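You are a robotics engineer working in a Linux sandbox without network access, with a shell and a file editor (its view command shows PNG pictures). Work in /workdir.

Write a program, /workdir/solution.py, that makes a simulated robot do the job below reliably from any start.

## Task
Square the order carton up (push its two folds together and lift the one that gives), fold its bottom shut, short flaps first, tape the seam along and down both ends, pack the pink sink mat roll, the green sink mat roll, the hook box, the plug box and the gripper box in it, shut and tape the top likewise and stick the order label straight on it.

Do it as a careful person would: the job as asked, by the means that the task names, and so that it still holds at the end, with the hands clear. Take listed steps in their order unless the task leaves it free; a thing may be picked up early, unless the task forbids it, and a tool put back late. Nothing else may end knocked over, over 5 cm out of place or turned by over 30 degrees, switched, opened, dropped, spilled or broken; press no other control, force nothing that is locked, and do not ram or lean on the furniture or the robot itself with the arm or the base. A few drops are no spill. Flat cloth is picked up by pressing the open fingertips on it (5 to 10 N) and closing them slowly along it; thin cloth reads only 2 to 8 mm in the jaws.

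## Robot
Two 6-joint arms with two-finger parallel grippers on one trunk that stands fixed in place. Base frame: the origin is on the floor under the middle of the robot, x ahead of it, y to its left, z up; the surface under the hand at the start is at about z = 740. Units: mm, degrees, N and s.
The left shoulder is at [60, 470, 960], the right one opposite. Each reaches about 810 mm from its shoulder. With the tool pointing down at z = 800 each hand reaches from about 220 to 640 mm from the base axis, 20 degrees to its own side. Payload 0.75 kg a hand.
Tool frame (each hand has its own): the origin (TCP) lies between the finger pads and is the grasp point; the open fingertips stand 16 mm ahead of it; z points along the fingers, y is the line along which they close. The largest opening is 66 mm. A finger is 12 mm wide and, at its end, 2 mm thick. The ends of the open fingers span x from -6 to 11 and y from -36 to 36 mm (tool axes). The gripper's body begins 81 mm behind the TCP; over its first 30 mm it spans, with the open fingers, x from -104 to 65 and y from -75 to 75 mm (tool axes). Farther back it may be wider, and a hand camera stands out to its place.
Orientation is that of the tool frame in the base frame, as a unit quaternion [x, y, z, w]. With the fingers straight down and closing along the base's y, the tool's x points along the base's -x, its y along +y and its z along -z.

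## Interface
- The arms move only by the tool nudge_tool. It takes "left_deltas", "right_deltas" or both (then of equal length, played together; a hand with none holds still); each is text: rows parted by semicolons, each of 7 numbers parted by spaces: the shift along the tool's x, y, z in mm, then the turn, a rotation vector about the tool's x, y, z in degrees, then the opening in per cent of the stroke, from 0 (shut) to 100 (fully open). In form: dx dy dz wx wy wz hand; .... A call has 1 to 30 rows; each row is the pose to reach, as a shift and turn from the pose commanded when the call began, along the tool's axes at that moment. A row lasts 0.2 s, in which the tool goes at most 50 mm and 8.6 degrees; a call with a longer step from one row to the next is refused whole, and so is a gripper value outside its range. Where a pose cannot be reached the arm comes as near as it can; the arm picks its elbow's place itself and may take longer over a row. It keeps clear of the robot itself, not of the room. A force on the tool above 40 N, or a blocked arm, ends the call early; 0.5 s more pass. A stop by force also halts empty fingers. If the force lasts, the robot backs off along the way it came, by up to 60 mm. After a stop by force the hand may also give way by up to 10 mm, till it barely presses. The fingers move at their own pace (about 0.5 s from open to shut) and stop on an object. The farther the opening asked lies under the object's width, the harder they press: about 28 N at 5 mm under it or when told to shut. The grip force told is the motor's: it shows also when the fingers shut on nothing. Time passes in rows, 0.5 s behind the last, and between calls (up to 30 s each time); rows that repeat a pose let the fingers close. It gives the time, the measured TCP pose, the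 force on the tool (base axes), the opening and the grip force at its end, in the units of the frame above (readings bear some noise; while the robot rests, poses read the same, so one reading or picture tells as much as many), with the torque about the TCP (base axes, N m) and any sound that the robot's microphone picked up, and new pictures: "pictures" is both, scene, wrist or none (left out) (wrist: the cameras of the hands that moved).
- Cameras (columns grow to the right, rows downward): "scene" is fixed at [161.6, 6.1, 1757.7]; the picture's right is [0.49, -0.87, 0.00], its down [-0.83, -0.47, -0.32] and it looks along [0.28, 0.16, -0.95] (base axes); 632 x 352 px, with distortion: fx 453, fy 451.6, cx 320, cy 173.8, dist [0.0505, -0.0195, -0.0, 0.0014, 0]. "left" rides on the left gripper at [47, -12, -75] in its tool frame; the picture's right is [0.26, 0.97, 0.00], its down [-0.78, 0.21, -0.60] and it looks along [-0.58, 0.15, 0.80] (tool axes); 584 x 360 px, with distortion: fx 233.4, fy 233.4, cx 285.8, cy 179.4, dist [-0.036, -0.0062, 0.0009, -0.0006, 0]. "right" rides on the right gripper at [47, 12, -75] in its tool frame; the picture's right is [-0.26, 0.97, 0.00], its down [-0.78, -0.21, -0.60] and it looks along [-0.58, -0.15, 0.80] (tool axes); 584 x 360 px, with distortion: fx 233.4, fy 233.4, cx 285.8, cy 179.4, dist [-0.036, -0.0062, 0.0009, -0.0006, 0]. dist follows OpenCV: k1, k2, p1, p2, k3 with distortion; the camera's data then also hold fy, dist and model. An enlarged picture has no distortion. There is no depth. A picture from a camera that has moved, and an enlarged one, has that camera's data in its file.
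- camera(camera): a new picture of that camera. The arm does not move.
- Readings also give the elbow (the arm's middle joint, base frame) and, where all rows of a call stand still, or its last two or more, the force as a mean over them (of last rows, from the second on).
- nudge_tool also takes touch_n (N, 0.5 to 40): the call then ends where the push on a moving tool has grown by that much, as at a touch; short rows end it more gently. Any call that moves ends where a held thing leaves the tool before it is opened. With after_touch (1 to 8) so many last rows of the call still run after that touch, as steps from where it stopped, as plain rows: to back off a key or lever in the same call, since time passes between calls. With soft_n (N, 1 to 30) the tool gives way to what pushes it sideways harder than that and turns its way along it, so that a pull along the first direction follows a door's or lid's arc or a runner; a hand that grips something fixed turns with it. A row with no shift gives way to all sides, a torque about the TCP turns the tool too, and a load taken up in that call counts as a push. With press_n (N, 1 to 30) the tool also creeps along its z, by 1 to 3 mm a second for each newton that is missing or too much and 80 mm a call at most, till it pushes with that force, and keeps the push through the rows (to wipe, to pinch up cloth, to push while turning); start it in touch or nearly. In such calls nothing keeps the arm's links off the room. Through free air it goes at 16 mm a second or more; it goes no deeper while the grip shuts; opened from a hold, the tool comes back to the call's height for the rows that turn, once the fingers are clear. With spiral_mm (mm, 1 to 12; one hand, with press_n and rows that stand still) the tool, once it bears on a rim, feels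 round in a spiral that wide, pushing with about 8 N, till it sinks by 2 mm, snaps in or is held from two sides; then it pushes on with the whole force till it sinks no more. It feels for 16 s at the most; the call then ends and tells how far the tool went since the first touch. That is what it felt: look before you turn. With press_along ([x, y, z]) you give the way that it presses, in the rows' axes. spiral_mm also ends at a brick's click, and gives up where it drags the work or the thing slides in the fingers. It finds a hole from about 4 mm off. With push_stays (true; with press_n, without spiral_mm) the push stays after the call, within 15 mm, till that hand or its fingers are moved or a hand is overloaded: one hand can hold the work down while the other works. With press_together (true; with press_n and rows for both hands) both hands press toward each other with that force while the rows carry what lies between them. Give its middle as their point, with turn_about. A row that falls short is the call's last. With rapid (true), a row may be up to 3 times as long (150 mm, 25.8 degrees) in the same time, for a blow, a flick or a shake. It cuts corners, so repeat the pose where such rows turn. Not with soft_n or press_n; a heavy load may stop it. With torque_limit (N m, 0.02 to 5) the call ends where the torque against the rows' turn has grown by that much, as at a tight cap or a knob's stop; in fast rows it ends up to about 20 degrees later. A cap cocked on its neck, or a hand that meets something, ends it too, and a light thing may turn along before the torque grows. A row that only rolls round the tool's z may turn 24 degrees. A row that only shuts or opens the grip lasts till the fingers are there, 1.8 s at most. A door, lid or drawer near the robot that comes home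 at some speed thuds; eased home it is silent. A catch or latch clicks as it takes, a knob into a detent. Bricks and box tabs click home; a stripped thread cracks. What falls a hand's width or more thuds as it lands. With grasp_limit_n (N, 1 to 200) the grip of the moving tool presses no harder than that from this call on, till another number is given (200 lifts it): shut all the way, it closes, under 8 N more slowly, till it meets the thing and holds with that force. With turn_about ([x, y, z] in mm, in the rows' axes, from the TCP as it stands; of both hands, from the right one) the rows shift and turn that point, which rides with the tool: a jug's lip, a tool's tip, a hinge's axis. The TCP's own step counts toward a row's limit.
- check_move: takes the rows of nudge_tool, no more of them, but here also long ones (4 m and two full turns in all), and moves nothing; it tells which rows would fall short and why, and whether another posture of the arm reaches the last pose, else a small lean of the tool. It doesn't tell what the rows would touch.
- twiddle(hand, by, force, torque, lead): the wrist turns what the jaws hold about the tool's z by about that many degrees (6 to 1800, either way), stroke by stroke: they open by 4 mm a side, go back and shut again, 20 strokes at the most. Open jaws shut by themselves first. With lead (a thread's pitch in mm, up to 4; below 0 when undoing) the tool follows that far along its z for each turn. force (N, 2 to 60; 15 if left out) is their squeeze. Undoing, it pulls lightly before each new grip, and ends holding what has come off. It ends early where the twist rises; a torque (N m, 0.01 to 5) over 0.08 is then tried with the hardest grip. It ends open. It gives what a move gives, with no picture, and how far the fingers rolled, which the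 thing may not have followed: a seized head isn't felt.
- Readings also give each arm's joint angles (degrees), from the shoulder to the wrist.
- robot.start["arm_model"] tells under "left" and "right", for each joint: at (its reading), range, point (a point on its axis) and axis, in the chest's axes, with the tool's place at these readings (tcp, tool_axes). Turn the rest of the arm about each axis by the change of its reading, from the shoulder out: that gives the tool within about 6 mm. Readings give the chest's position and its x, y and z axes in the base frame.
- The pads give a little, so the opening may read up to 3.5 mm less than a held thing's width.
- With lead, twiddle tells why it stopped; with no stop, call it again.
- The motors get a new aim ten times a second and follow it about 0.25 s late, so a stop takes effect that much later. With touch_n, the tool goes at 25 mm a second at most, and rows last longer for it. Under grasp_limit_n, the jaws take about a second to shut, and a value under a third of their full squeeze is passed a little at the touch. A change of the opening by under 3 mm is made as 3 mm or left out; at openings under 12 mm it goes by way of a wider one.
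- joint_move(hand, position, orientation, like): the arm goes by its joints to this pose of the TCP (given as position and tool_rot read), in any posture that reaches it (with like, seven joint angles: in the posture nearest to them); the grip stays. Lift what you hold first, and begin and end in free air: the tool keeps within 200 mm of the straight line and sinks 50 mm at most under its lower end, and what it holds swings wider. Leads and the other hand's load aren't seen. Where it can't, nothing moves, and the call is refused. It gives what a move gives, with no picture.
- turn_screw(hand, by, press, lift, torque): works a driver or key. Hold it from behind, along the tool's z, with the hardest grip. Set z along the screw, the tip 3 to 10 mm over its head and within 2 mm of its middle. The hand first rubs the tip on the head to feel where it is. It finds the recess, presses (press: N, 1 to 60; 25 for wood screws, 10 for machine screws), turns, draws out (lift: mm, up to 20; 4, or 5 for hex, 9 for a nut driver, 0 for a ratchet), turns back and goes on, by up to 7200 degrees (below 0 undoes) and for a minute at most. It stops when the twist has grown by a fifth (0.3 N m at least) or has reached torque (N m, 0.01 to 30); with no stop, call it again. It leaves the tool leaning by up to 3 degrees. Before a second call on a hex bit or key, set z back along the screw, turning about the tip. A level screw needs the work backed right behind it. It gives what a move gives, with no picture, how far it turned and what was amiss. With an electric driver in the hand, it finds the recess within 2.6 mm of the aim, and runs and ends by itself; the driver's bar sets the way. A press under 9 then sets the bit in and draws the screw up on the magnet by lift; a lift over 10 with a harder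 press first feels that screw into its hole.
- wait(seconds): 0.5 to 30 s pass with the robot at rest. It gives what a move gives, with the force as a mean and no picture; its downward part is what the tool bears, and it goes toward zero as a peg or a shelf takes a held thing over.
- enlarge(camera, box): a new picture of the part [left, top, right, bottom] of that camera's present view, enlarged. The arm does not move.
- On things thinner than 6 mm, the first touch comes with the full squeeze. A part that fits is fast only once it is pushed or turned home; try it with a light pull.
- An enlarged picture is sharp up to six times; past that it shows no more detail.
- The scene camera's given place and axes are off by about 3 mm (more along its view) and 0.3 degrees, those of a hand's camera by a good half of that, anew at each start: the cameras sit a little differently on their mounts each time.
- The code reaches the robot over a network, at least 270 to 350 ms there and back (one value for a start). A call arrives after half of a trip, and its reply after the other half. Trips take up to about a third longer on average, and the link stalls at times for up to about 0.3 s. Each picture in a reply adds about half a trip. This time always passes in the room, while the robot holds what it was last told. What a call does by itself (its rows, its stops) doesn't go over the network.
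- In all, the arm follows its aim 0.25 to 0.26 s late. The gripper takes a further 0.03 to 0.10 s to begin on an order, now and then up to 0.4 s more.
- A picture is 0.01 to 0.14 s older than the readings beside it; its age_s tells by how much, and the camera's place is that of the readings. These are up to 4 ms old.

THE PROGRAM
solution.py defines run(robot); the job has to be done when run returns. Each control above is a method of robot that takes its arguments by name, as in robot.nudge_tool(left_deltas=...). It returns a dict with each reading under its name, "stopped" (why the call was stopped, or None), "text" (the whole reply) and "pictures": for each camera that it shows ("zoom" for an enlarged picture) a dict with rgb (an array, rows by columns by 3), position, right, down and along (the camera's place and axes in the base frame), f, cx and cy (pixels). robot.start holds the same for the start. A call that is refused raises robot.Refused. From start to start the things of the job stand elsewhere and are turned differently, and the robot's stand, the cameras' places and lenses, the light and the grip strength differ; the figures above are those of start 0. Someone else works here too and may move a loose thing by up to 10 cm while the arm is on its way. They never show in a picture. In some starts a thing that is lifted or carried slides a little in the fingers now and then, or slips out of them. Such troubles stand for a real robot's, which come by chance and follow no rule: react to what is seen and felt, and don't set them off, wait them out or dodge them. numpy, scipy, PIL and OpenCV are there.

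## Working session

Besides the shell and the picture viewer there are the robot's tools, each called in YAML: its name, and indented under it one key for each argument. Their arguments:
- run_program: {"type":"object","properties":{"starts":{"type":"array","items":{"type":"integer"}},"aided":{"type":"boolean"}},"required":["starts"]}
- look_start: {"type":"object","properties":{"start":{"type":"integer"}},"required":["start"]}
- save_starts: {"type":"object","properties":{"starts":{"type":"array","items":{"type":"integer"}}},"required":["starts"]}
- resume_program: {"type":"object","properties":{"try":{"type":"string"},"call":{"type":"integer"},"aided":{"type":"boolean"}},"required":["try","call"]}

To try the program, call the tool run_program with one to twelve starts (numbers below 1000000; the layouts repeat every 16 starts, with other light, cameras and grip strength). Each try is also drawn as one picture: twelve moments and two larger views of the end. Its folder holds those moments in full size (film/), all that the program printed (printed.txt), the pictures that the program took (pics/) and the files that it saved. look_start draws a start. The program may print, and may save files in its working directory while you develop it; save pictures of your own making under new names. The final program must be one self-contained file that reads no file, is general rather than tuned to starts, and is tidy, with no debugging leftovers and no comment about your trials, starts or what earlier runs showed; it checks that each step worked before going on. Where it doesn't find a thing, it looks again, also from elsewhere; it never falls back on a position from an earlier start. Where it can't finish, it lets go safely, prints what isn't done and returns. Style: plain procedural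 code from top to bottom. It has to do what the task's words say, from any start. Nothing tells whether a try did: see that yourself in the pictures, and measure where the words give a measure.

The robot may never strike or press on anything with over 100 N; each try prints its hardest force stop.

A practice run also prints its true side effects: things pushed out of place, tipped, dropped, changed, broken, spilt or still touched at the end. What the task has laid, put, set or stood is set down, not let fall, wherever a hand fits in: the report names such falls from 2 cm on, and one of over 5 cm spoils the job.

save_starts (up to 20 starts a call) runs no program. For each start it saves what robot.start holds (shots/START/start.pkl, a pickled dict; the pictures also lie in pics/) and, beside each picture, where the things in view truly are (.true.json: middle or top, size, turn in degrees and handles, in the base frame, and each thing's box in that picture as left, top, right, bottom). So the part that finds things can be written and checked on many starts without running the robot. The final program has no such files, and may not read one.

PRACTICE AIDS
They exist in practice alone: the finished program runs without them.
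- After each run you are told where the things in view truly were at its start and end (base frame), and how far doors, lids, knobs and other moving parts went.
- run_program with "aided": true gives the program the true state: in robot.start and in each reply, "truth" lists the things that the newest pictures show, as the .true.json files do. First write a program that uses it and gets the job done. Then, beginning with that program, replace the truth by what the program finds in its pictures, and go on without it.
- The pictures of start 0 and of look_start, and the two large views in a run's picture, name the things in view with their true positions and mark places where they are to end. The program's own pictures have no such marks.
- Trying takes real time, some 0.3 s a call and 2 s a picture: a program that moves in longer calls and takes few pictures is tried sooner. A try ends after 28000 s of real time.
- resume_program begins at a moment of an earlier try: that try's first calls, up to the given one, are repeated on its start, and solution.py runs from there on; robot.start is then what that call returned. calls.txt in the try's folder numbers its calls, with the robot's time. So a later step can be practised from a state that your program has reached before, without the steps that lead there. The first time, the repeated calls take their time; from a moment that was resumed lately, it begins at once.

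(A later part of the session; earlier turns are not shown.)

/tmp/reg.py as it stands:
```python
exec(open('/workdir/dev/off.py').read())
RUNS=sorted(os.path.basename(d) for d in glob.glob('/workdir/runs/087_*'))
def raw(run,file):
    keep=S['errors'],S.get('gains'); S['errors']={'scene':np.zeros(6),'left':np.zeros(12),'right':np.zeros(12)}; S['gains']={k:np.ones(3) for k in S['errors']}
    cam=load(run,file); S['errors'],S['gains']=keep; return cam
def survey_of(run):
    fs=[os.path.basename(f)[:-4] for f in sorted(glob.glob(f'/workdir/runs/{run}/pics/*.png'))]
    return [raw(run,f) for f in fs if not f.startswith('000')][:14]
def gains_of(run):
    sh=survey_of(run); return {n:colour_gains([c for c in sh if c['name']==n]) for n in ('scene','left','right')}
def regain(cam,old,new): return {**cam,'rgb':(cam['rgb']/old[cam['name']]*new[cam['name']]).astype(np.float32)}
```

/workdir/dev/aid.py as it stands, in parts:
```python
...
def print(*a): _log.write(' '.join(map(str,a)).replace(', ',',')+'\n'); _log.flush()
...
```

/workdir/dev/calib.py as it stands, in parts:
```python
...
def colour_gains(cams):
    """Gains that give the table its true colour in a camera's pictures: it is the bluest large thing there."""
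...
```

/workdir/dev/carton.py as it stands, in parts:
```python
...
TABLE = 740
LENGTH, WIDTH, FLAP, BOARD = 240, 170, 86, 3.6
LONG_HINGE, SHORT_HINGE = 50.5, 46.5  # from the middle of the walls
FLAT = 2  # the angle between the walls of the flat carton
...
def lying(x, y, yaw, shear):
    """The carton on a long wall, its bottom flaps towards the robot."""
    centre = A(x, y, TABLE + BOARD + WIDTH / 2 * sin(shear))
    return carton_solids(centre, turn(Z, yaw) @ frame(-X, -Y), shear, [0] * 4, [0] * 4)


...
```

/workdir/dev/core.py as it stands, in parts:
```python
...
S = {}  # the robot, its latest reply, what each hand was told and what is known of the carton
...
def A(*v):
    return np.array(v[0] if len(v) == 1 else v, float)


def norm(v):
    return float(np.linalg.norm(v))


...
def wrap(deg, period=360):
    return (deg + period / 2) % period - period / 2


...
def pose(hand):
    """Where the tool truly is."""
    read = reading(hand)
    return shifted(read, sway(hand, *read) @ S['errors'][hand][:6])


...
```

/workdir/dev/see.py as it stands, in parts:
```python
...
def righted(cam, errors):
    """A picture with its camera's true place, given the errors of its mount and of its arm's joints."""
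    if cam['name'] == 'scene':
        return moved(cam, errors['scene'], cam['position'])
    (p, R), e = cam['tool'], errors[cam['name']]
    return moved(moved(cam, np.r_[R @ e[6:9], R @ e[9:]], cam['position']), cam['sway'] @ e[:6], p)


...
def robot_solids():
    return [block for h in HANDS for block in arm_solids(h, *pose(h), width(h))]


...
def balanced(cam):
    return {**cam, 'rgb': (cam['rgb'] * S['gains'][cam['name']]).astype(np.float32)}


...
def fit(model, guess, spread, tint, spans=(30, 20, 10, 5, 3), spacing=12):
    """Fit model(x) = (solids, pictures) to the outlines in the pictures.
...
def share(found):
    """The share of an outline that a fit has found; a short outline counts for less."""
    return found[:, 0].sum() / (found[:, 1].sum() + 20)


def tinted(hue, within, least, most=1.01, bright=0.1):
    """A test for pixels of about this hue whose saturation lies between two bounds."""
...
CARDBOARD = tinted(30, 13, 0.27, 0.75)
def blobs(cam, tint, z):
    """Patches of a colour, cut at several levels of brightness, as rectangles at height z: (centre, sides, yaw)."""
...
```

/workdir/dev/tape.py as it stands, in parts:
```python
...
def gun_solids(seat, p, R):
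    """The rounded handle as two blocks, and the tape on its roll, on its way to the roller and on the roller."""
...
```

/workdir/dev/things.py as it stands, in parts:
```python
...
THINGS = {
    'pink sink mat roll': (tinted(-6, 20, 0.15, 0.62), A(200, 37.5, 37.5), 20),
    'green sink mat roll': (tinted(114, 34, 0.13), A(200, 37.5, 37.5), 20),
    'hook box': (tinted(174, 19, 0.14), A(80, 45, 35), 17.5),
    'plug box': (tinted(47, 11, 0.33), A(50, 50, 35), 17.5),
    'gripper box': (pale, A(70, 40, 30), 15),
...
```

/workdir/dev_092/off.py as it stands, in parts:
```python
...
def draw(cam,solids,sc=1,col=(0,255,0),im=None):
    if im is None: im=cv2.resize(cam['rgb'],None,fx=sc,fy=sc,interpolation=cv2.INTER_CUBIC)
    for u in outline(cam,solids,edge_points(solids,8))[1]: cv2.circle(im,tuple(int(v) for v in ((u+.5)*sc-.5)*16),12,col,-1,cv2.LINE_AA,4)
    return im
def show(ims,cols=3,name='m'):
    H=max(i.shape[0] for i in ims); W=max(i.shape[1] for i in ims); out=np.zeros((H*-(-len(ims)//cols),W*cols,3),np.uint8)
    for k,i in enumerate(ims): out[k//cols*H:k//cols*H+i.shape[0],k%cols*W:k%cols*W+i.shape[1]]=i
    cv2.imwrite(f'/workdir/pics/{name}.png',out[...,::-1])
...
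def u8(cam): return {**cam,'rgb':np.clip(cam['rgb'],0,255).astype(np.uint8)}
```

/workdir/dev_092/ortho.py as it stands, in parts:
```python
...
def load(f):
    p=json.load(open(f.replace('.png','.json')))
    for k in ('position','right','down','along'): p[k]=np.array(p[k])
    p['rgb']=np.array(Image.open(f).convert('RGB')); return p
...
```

View /workdir/runs/093_start101/film.png

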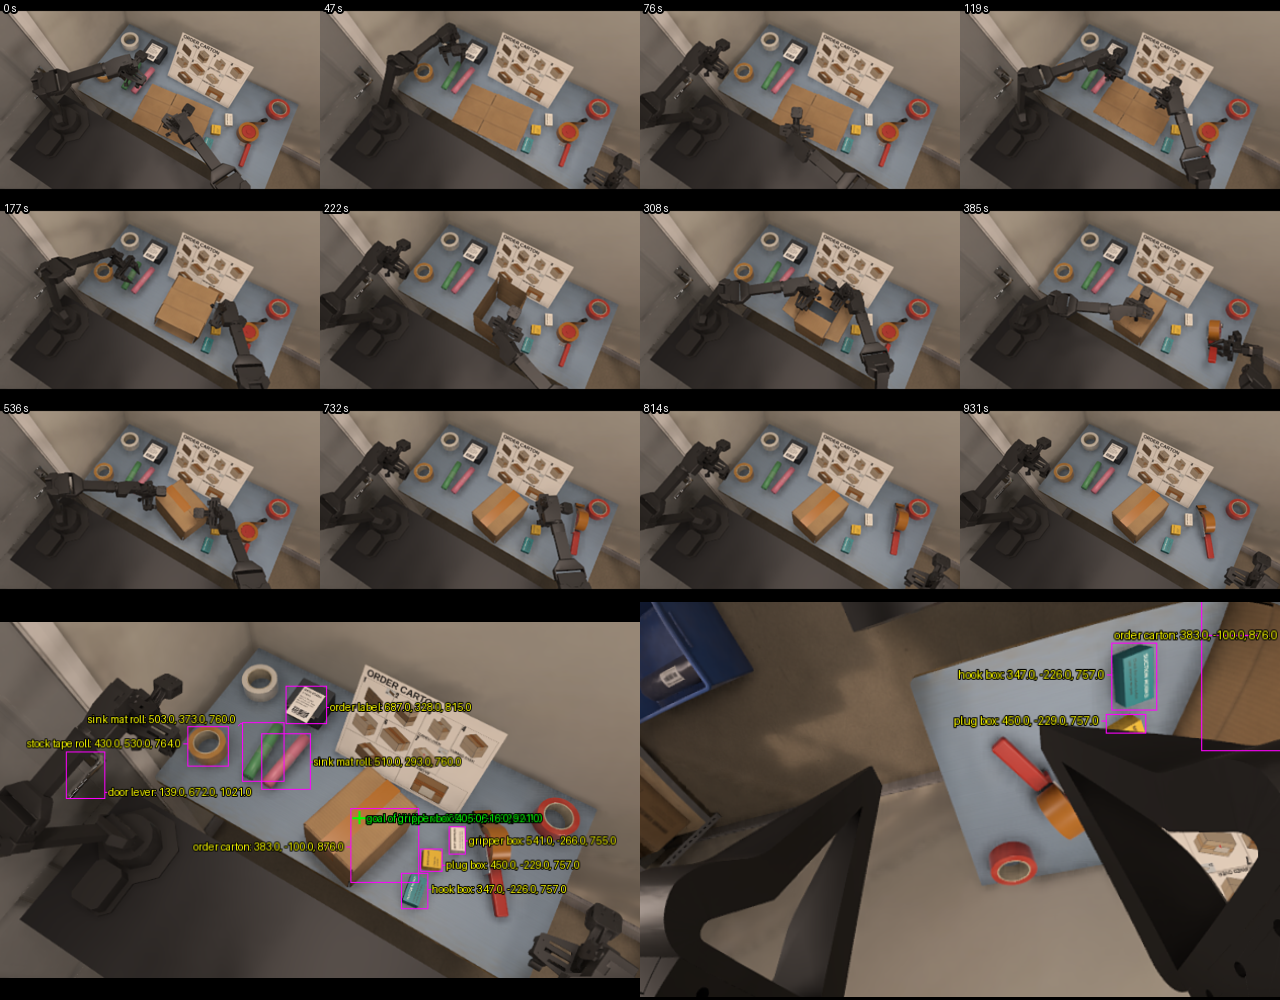

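View /workdir/runs/093_start107/film.png

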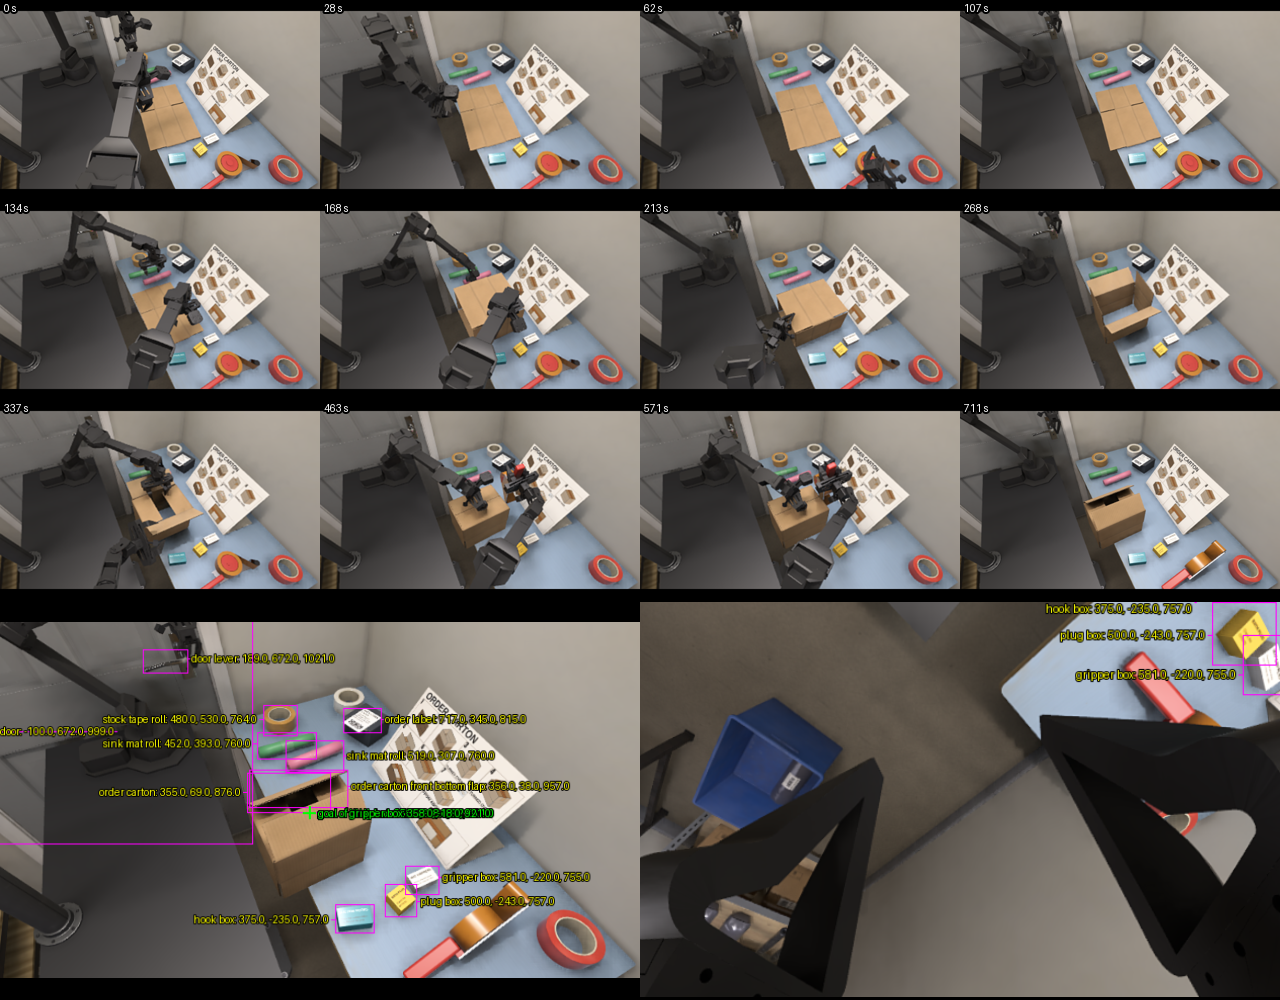

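```bash
cd /workdir && ls runs/093_start101/pics | grep png | tr '\n' ' ' | cut -c1-2200; echo; ls runs/093_start107/pics | grep png | tr '\n' ' '; echo; sed -n 349,378p runs/093_start101/calls.txt | cut -c1-120; cat mont.py
```

```text
000_left.png 000_right.png 000_scene.png 004_zoom.png 008_left.png 011_left.png 014_left.png 016_left.png 020_left.png 023_left.png 030_right.png 033_right.png 036_right.png 038_right.png 042_right.png 045_right.png 049_zoom.png 050_scene.png 051_zoom.png 062_zoom.png 098_zoom.png 099_zoom.png 117_zoom.png 135_zoom.png 160_zoom.png 168_zoom.png 190_zoom.png 191_zoom.png 192_zoom.png 197_right.png 200_right.png 212_right.png 213_zoom.png 214_left.png 215_right.png 218_right.png 219_zoom.png 220_left.png 223_right.png 224_zoom.png 225_left.png 231_right.png 233_right.png 234_zoom.png 235_left.png 240_right.png 242_right.png 243_zoom.png 244_left.png 249_right.png 252_right.png 253_zoom.png 254_left.png 259_right.png 262_right.png 263_zoom.png 264_left.png 286_right.png 298_right.png 301_zoom.png 302_zoom.png 306_right.png 320_zoom.png 330_zoom.png 336_zoom.png 337_zoom.png 340_right.png 342_right.png 353_right.png 354_zoom.png 355_left.png 356_right.png 359_right.png 360_zoom.png 361_left.png 364_right.png 365_zoom.png 366_left.png 371_right.png 374_right.png 375_zoom.png 376_left.png 381_right.png 383_right.png 384_zoom.png 385_left.png 390_right.png 393_right.png 394_zoom.png 395_left.png 416_right.png 421_right.png 422_zoom.png 426_right.png 429_right.png 432_right.png 433_zoom.png 436_right.png 439_right.png 443_right.png 446_right.png 449_right.png 452_zoom.png 455_right.png 458_right.png 459_zoom.png 461_right.png 465_zoom.png 468_right.png 471_right.png 474_right.png 477_right.png 480_right.png 484_zoom.png 487_right.png 490_right.png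 491_zoom.png 493_right.png 496_right.png 497_zoom.png 499_right.png 502_zoom.png 505_right.png 509_right.png 512_right.png 515_right.png 518_right.png 521_zoom.png 524_right.png 527_right.png 530_right.png 534_right.png 537_right.png 

000_left.png 000_right.png 000_scene.png 004_zoom.png 008_left.png 011_left.png 014_left.png 016_left.png 020_left.png 023_left.png 030_right.png 033_right.png 036_right.png 038_right.png 042_right.png 045_right.png 049_zoom.png 050_scene.png 051_zoom.png 063_zoom.png 101_zoom.png 102_zoom.png 121_zoom.png 139_zoom.png 163_zoom.png 171_zoom.png 193_zoom.png 194_zoom.png 196_zoom.png 200_right.png 203_right.png 215_right.png 216_zoom.png 217_left.png 218_right.png 222_right.png 223_zoom.png 224_left.png 227_right.png 228_zoom.png 229_left.png 234_right.png 236_right.png 237_zoom.png 238_left.png 244_right.png 246_right.png 247_zoom.png 248_left.png 253_right.png 255_right.png 256_zoom.png 257_left.png 262_right.png 264_right.png 265_zoom.png 267_left.png 272_right.png 274_right.png 275_zoom.png 276_left.png 281_right.png 283_right.png 284_zoom.png 285_left.png 291_right.png 293_right.png 294_zoom.png 295_left.png 300_right.png 302_right.png 303_zoom.png 304_left.png 309_right.png 311_right.png 312_zoom.png 313_left.png 319_right.png 321_right.png 322_zoom.png 323_left.png 328_right.png 330_right.png 331_zoom.png 332_left.png 337_right.png 341_right.png 342_zoom.png 343_left.png 350_right.png 351_zoom.png 352_left.png 358_right.png 359_zoom.png 360_left.png 367_right.png 368_zoom.png 369_left.png 375_right.png 376_zoom.png 377_left.png 387_right.png 399_right.png 400_zoom.png 403_right.png 407_right.png 410_right.png 413_right.png 416_right.png 420_zoom.png 424_right.png 427_right.png 430_right.png 433_right.png 436_right.png 
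349 647.1 s camera
350 647.6 s enlarge
351 648.1 s camera
352 649.8 s nudge_tool
353 651.0 s nudge_tool
354 652.2 s nudge_tool
355 654.0 s nudge_tool
356 655.2 s nudge_tool
357 656.6 s nudge_tool
358 659.1 s nudge_tool
359 660.2 s nudge_tool
360 661.7 s nudge_tool
361 662.6 s nudge_tool
362 664.4 s nudge_tool
363 666.0 s nudge_tool
364 667.8 s nudge_tool
365 669.6 s nudge_tool
366 672.5 s nudge_tool
367 674.3 s nudge_tool
368 675.2 s nudge_tool
369 678.9 s nudge_tool
370 685.7 s nudge_tool
371 686.0 s camera
372 687.7 s nudge_tool
373 688.7 s nudge_tool
374 690.2 s nudge_tool
375 692.9 s nudge_tool
376 693.1 s camera
377 693.6 s enlarge
378 694.8 s nudge_tool
import sys
from PIL import Image, ImageDraw
def mont(files,out,cols=2,scale=1.0):
    ims=[Image.open(f).convert('RGB') for f in files]
    ims=[i.resize((int(i.width*scale),int(i.height*scale)),Image.LANCZOS) for i in ims]
    w=max(i.width for i in ims);h=max(i.height for i in ims)
    rows=(len(ims)+cols-1)//cols
    W=Image.new('RGB',(w*cols,h*rows))
    for k,i in enumerate(ims):
        ImageDraw.Draw(i).text((2,2),files[k].split('/')[-1],fill=(255,255,0))
        W.paste(i,((k%cols)*w,(k//cols)*h))
    W.save(out)
if __name__=='__main__':
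    mont(sys.argv[4:],sys.argv[1],int(sys.argv[2]),float(sys.argv[3]))
```

```bash
cd /workdir/runs/093_start101/pics && python3 /workdir/mont.py /workdir/pics/m.png 3 0.7 286_right.png 298_right.png 353_right.png 390_right.png 393_right.png 394_zoom.png 416_right.png 421_right.png 422_zoom.png; cd ../../093_start107/pics; python3 /workdir/mont.py /workdir/pics/m2.png 4 0.55 193_zoom.png 215_right.png 216_zoom.png 223_zoom.png 228_zoom.png 237_zoom.png 247_zoom.png 256_zoom.png 265_zoom.png 284_zoom.png 312_zoom.png 331_zoom.png 342_zoom.png 376_zoom.png 387_right.png 399_right.png
```

```text
(no output)
```

View /workdir/pics/m.png

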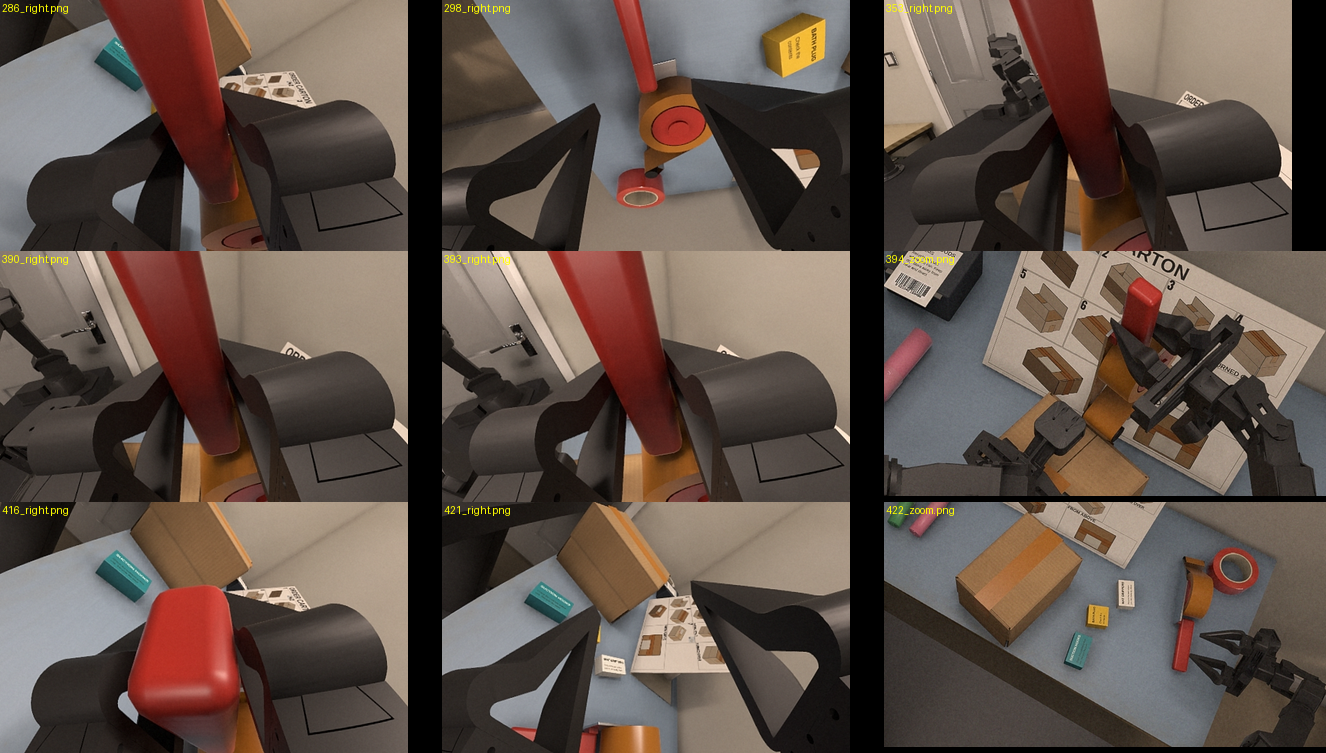

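View /workdir/pics/m2.png

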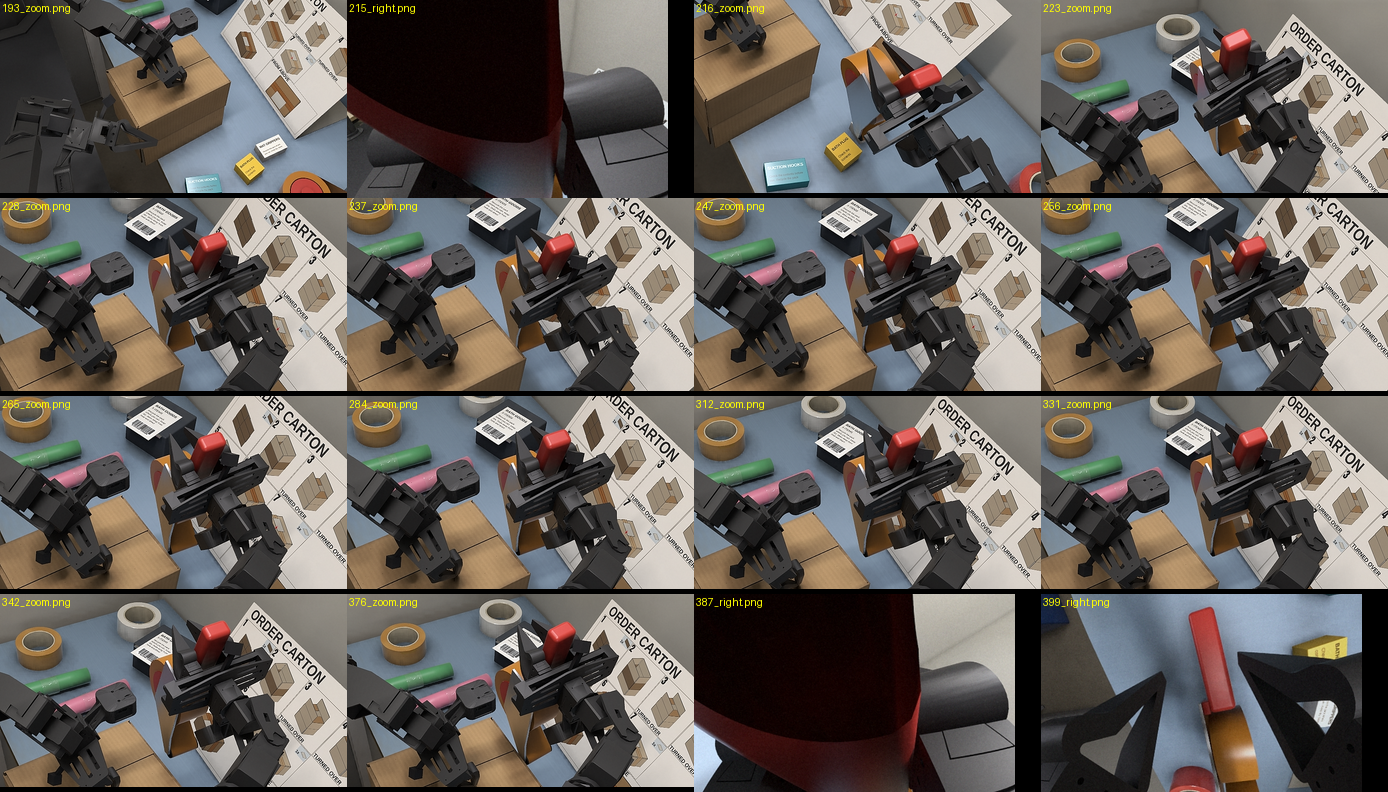

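```bash
cd /workdir; cat > /tmp/re_.py <<'E'
exec(open('/tmp/reg.py').read())
def restate(run):
    f=f'/tmp/S_{run}.pkl'
    if os.path.exists(f): S.update(pickle.load(open(f,'rb'))); return
    shots=survey_of(run)
    S['gains']={n:colour_gains([c for c in shots if c['name']==n]) for n in ('scene','left','right')}
    shots=[balanced(c) for c in shots]
    errors=lambda x:{'scene': x[3:9], 'left': x[9:21], 'right': x[21:]}
    model=lambda x:(lying(*x[:3], FLAT), [righted(cam, errors(x)) for cam in shots])
    spread = np.r_[15, 15, 4, 4, 4, 6, [0.3] * 3, 2 * ([1] * 3 + [2.5] * 3 + [2] * 3 + [0.17] * 3)]
    patches = [patch for cam in shots for patch in blobs(cam, CARDBOARD, TABLE + 8)]
    patches.sort(key=lambda patch: norm(patch[1] - A(LENGTH + WIDTH, 2 * (FLAP + LONG_HINGE))))
    for centre,_,yaw in patches[:5]:
        x,found=fit(model,np.r_[centre, wrap(yaw + 90, 180), np.zeros(30)],spread,CARDBOARD,spans=(45, 35, 25, 15, 8, 4, 3, 3))
        if (found[:, 0] >= 0.5 * found[:, 1] - 5).all(): break
    S['errors']=errors(x); S['upright']=False
    pickle.dump({k:S[k] for k in ('errors','gains','upright')},open(f,'wb'))
E
cat > /tmp/g.py <<'E'
exec(open('/tmp/re_.py').read())
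ims=[]
for run,f,z in (('093_start107','215_right','216_zoom'),('093_start107','222_right','223_zoom'),('093_start101','416_right',None),('093_start101','393_right','394_zoom')):
    restate(run)
    cam={**load(run,f,22),'hiding':[]}; p,R=pose('right'); hid=robot_solids()
    cams=[cam]
    res=[]
    for along in (0,-35,-70):
      for sw in (-40,-20,0,20,40):
        x,found=fit(lambda x:(gun_solids(x,p,R)[:2],cams),A(along,0,0,sw,0),(12,2,15,10,6),tinted(3,13,0.3,bright=0.06),spans=(40,25,15,8,4),spacing=2)
        res.append((share(found),x,found[0]))
    res.sort(key=lambda r:-r[0])
    print(run,f); [print('  ',round(r[0],2),r[1].round(),r[2]) for r in res[:3]]
    ims.append(draw(u8(cam),gun_solids(res[0][1],p,R)[:2]))
    if z:
        sc={**load(run,z),'hiding':hid}
        tint=lambda rgb: tinted(29, 11, 0.58)(rgb) | THINGS['tape gun'][0](rgb)
        res=[]
        for along in (0,-35,-70):
          for sw in (-40,-20,0,20,40):
            x,found=fit(lambda x:(gun_solids(x,p,R),[sc]),A(along,0,0,sw,0),(12,2,15,10,6),tint,spans=(40,25,15,8,4),spacing=5)
            res.append((share(found),x,found[0]))
        res.sort(key=lambda r:-r[0]); [print('   scene',round(r[0],2),r[1].round(),r[2]) for r in res[:3]]
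        ims.append(draw(u8(sc),gun_solids(res[0][1],p,R)))
show([cv2.resize(i,None,fx=.7,fy=.7) for i in ims],3)
E
time python3 /tmp/g.py
```

```text
093_start107 215_right
   0.37 [  1.   0. -15.  42.   6.] [ 48. 111.]
   0.16 [-72.   0.  -2.  42.   4.] [10. 44.]
   0.13 [-36.   0.   2.  39.   4.] [ 9. 48.]
   scene 0.16 [-69.   0.   6.  32.   0.] [ 20. 106.]
   scene 0.12 [-34.   0.   3.  29.  -0.] [ 16. 116.]
   scene 0.12 [-70.  -0.  -2.  35.  -0.] [14. 99.]
093_start107 222_right
   0.23 [-71.  -1.   9.  27.  -1.] [ 49. 189.]
   0.19 [-37.  -0.  -7.  34.  -1.] [ 36. 170.]
   0.15 [-36.  -1.   0.  18.  -1.] [ 25. 149.]
   scene 0.27 [-67.   0.   4.   6.  -8.] [14. 32.]
   scene 0.22 [-33.   0.   2.   3.  -6.] [13. 40.]
   scene 0.21 [ 1.  0. -0. -1. -4.] [12. 38.]
093_start101 416_right
   0.43 [-44.  -0.   2.  38.   1.] [ 85. 177.]
   0.34 [-60.   5.  -6.  28.  -3.] [ 75. 200.]
   0.3 [ 5.  3.  7. 48. -2.] [ 42. 120.]
093_start101 393_right
   0.81 [-11.   1.  -0.  10.  -0.] [112. 119.]
   0.8 [-12.   1.  -0.  11.  -0.] [113. 122.]
   0.79 [-12.   1.  -0.  11.  -0.] [111. 120.]
   scene 0.61 [-14.  -1.   0.  11.   0.] [66. 89.]
   scene 0.54 [-21.   1.   2.  10.   1.] [59. 90.]
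   scene 0.54 [-21.   1.   2.  10.   1.] [59. 90.]
real	0m15.015s
user	0m16.130s
sys	0m0.515s
```

View /workdir/pics/m.png

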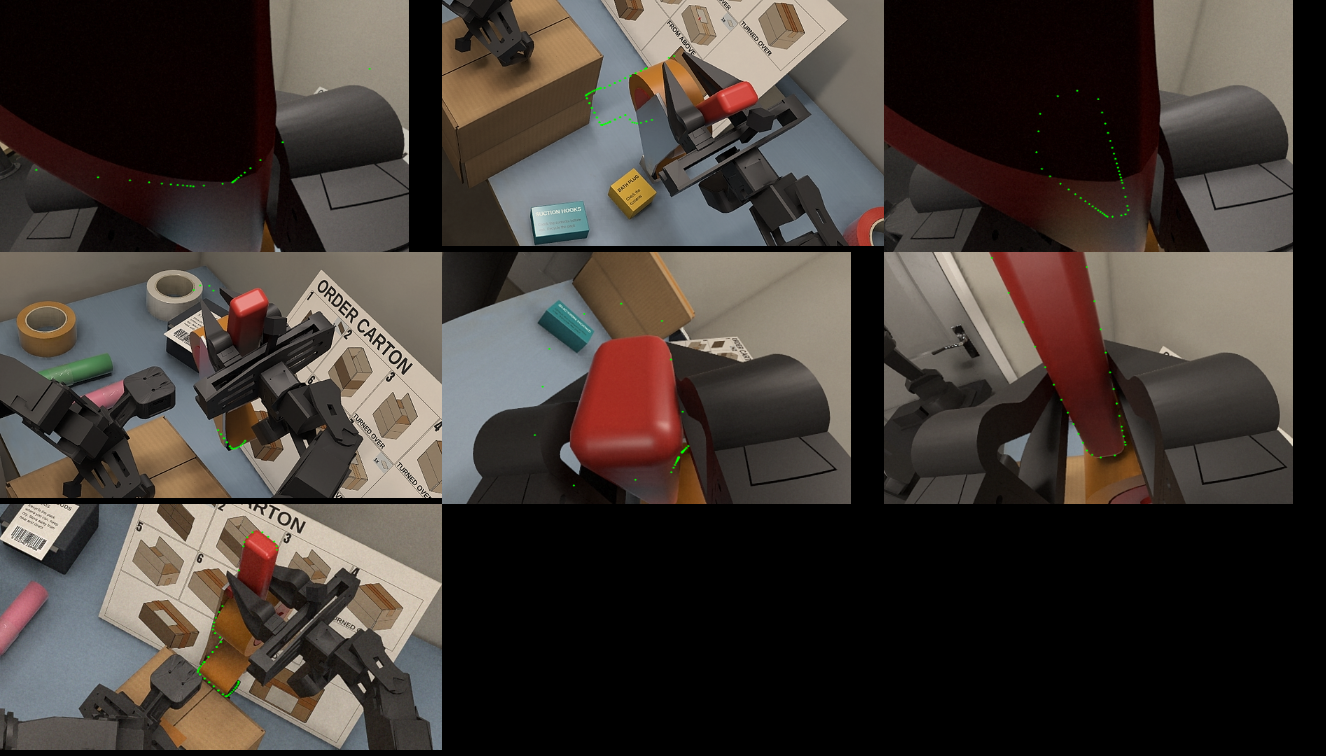

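```bash
cd /workdir && sed -i 's/for sw in (-40,-20,0,20,40):/for out,sw in [(o,s) for o in (-60,-45,-30,0) for s in (-15,0,15)]:/; s/A(along,0,0,sw,0)/A(along,0,out,sw,0)/' /tmp/g.py && time python3 /tmp/g.py
```

```text
093_start107 215_right
   0.22 [ -1.   0. -46.  -0.   5.] [10. 26.]
   0.22 [-68.   0. -31.   2.   7.] [ 28. 109.]
   0.22 [-33.  -1. -49.   1.   4.] [11. 31.]
   scene 0.11 [-70.   0. -30.  16.  -0.] [ 15. 120.]
   scene 0.1 [-33.   0.  10.  14.  -2.] [ 12. 101.]
   scene 0.1 [-36.  -0. -31.  15.   2.] [ 12. 102.]
093_start107 222_right
   0.29 [ 15.   3. -37.  14.  -7.] [28. 76.]
   0.24 [-71.  -0.   9.  24.  -1.] [ 52. 199.]
   0.23 [-69.   0. -29.  16.   2.] [22. 76.]
   scene 0.35 [  1.   0. -59.  17.  -4.] [14. 20.]
   scene 0.33 [-33.   0. -57.  20.  -6.] [14. 22.]
   scene 0.33 [-33.   0. -44.  17.  -6.] [14. 22.]
093_start101 416_right
   0.42 [-68.   6. -12.  16.  -4.] [ 84. 182.]
   0.32 [  4.   3. -31.  16.  -3.] [28. 67.]
   0.31 [-68.  -1. -32.  -8.   2.] [ 40. 109.]
093_start101 393_right
   0.81 [-11.   1.  -0.  11.  -0.] [113. 120.]
   0.8 [-12.   1.  -0.  11.  -0.] [113. 122.]
   0.79 [-12.   1.  -0.  11.  -0.] [111. 120.]
   scene 0.69 [-31.  -0. -32.  22.  -1.] [113. 143.]
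   scene 0.67 [-54.   0. -28.  22.  -3.] [111. 146.]
   scene 0.65 [-62.   0. -25.  22.  -4.] [107. 145.]
real	0m16.027s
user	0m15.858s
sys	0m0.489s
```

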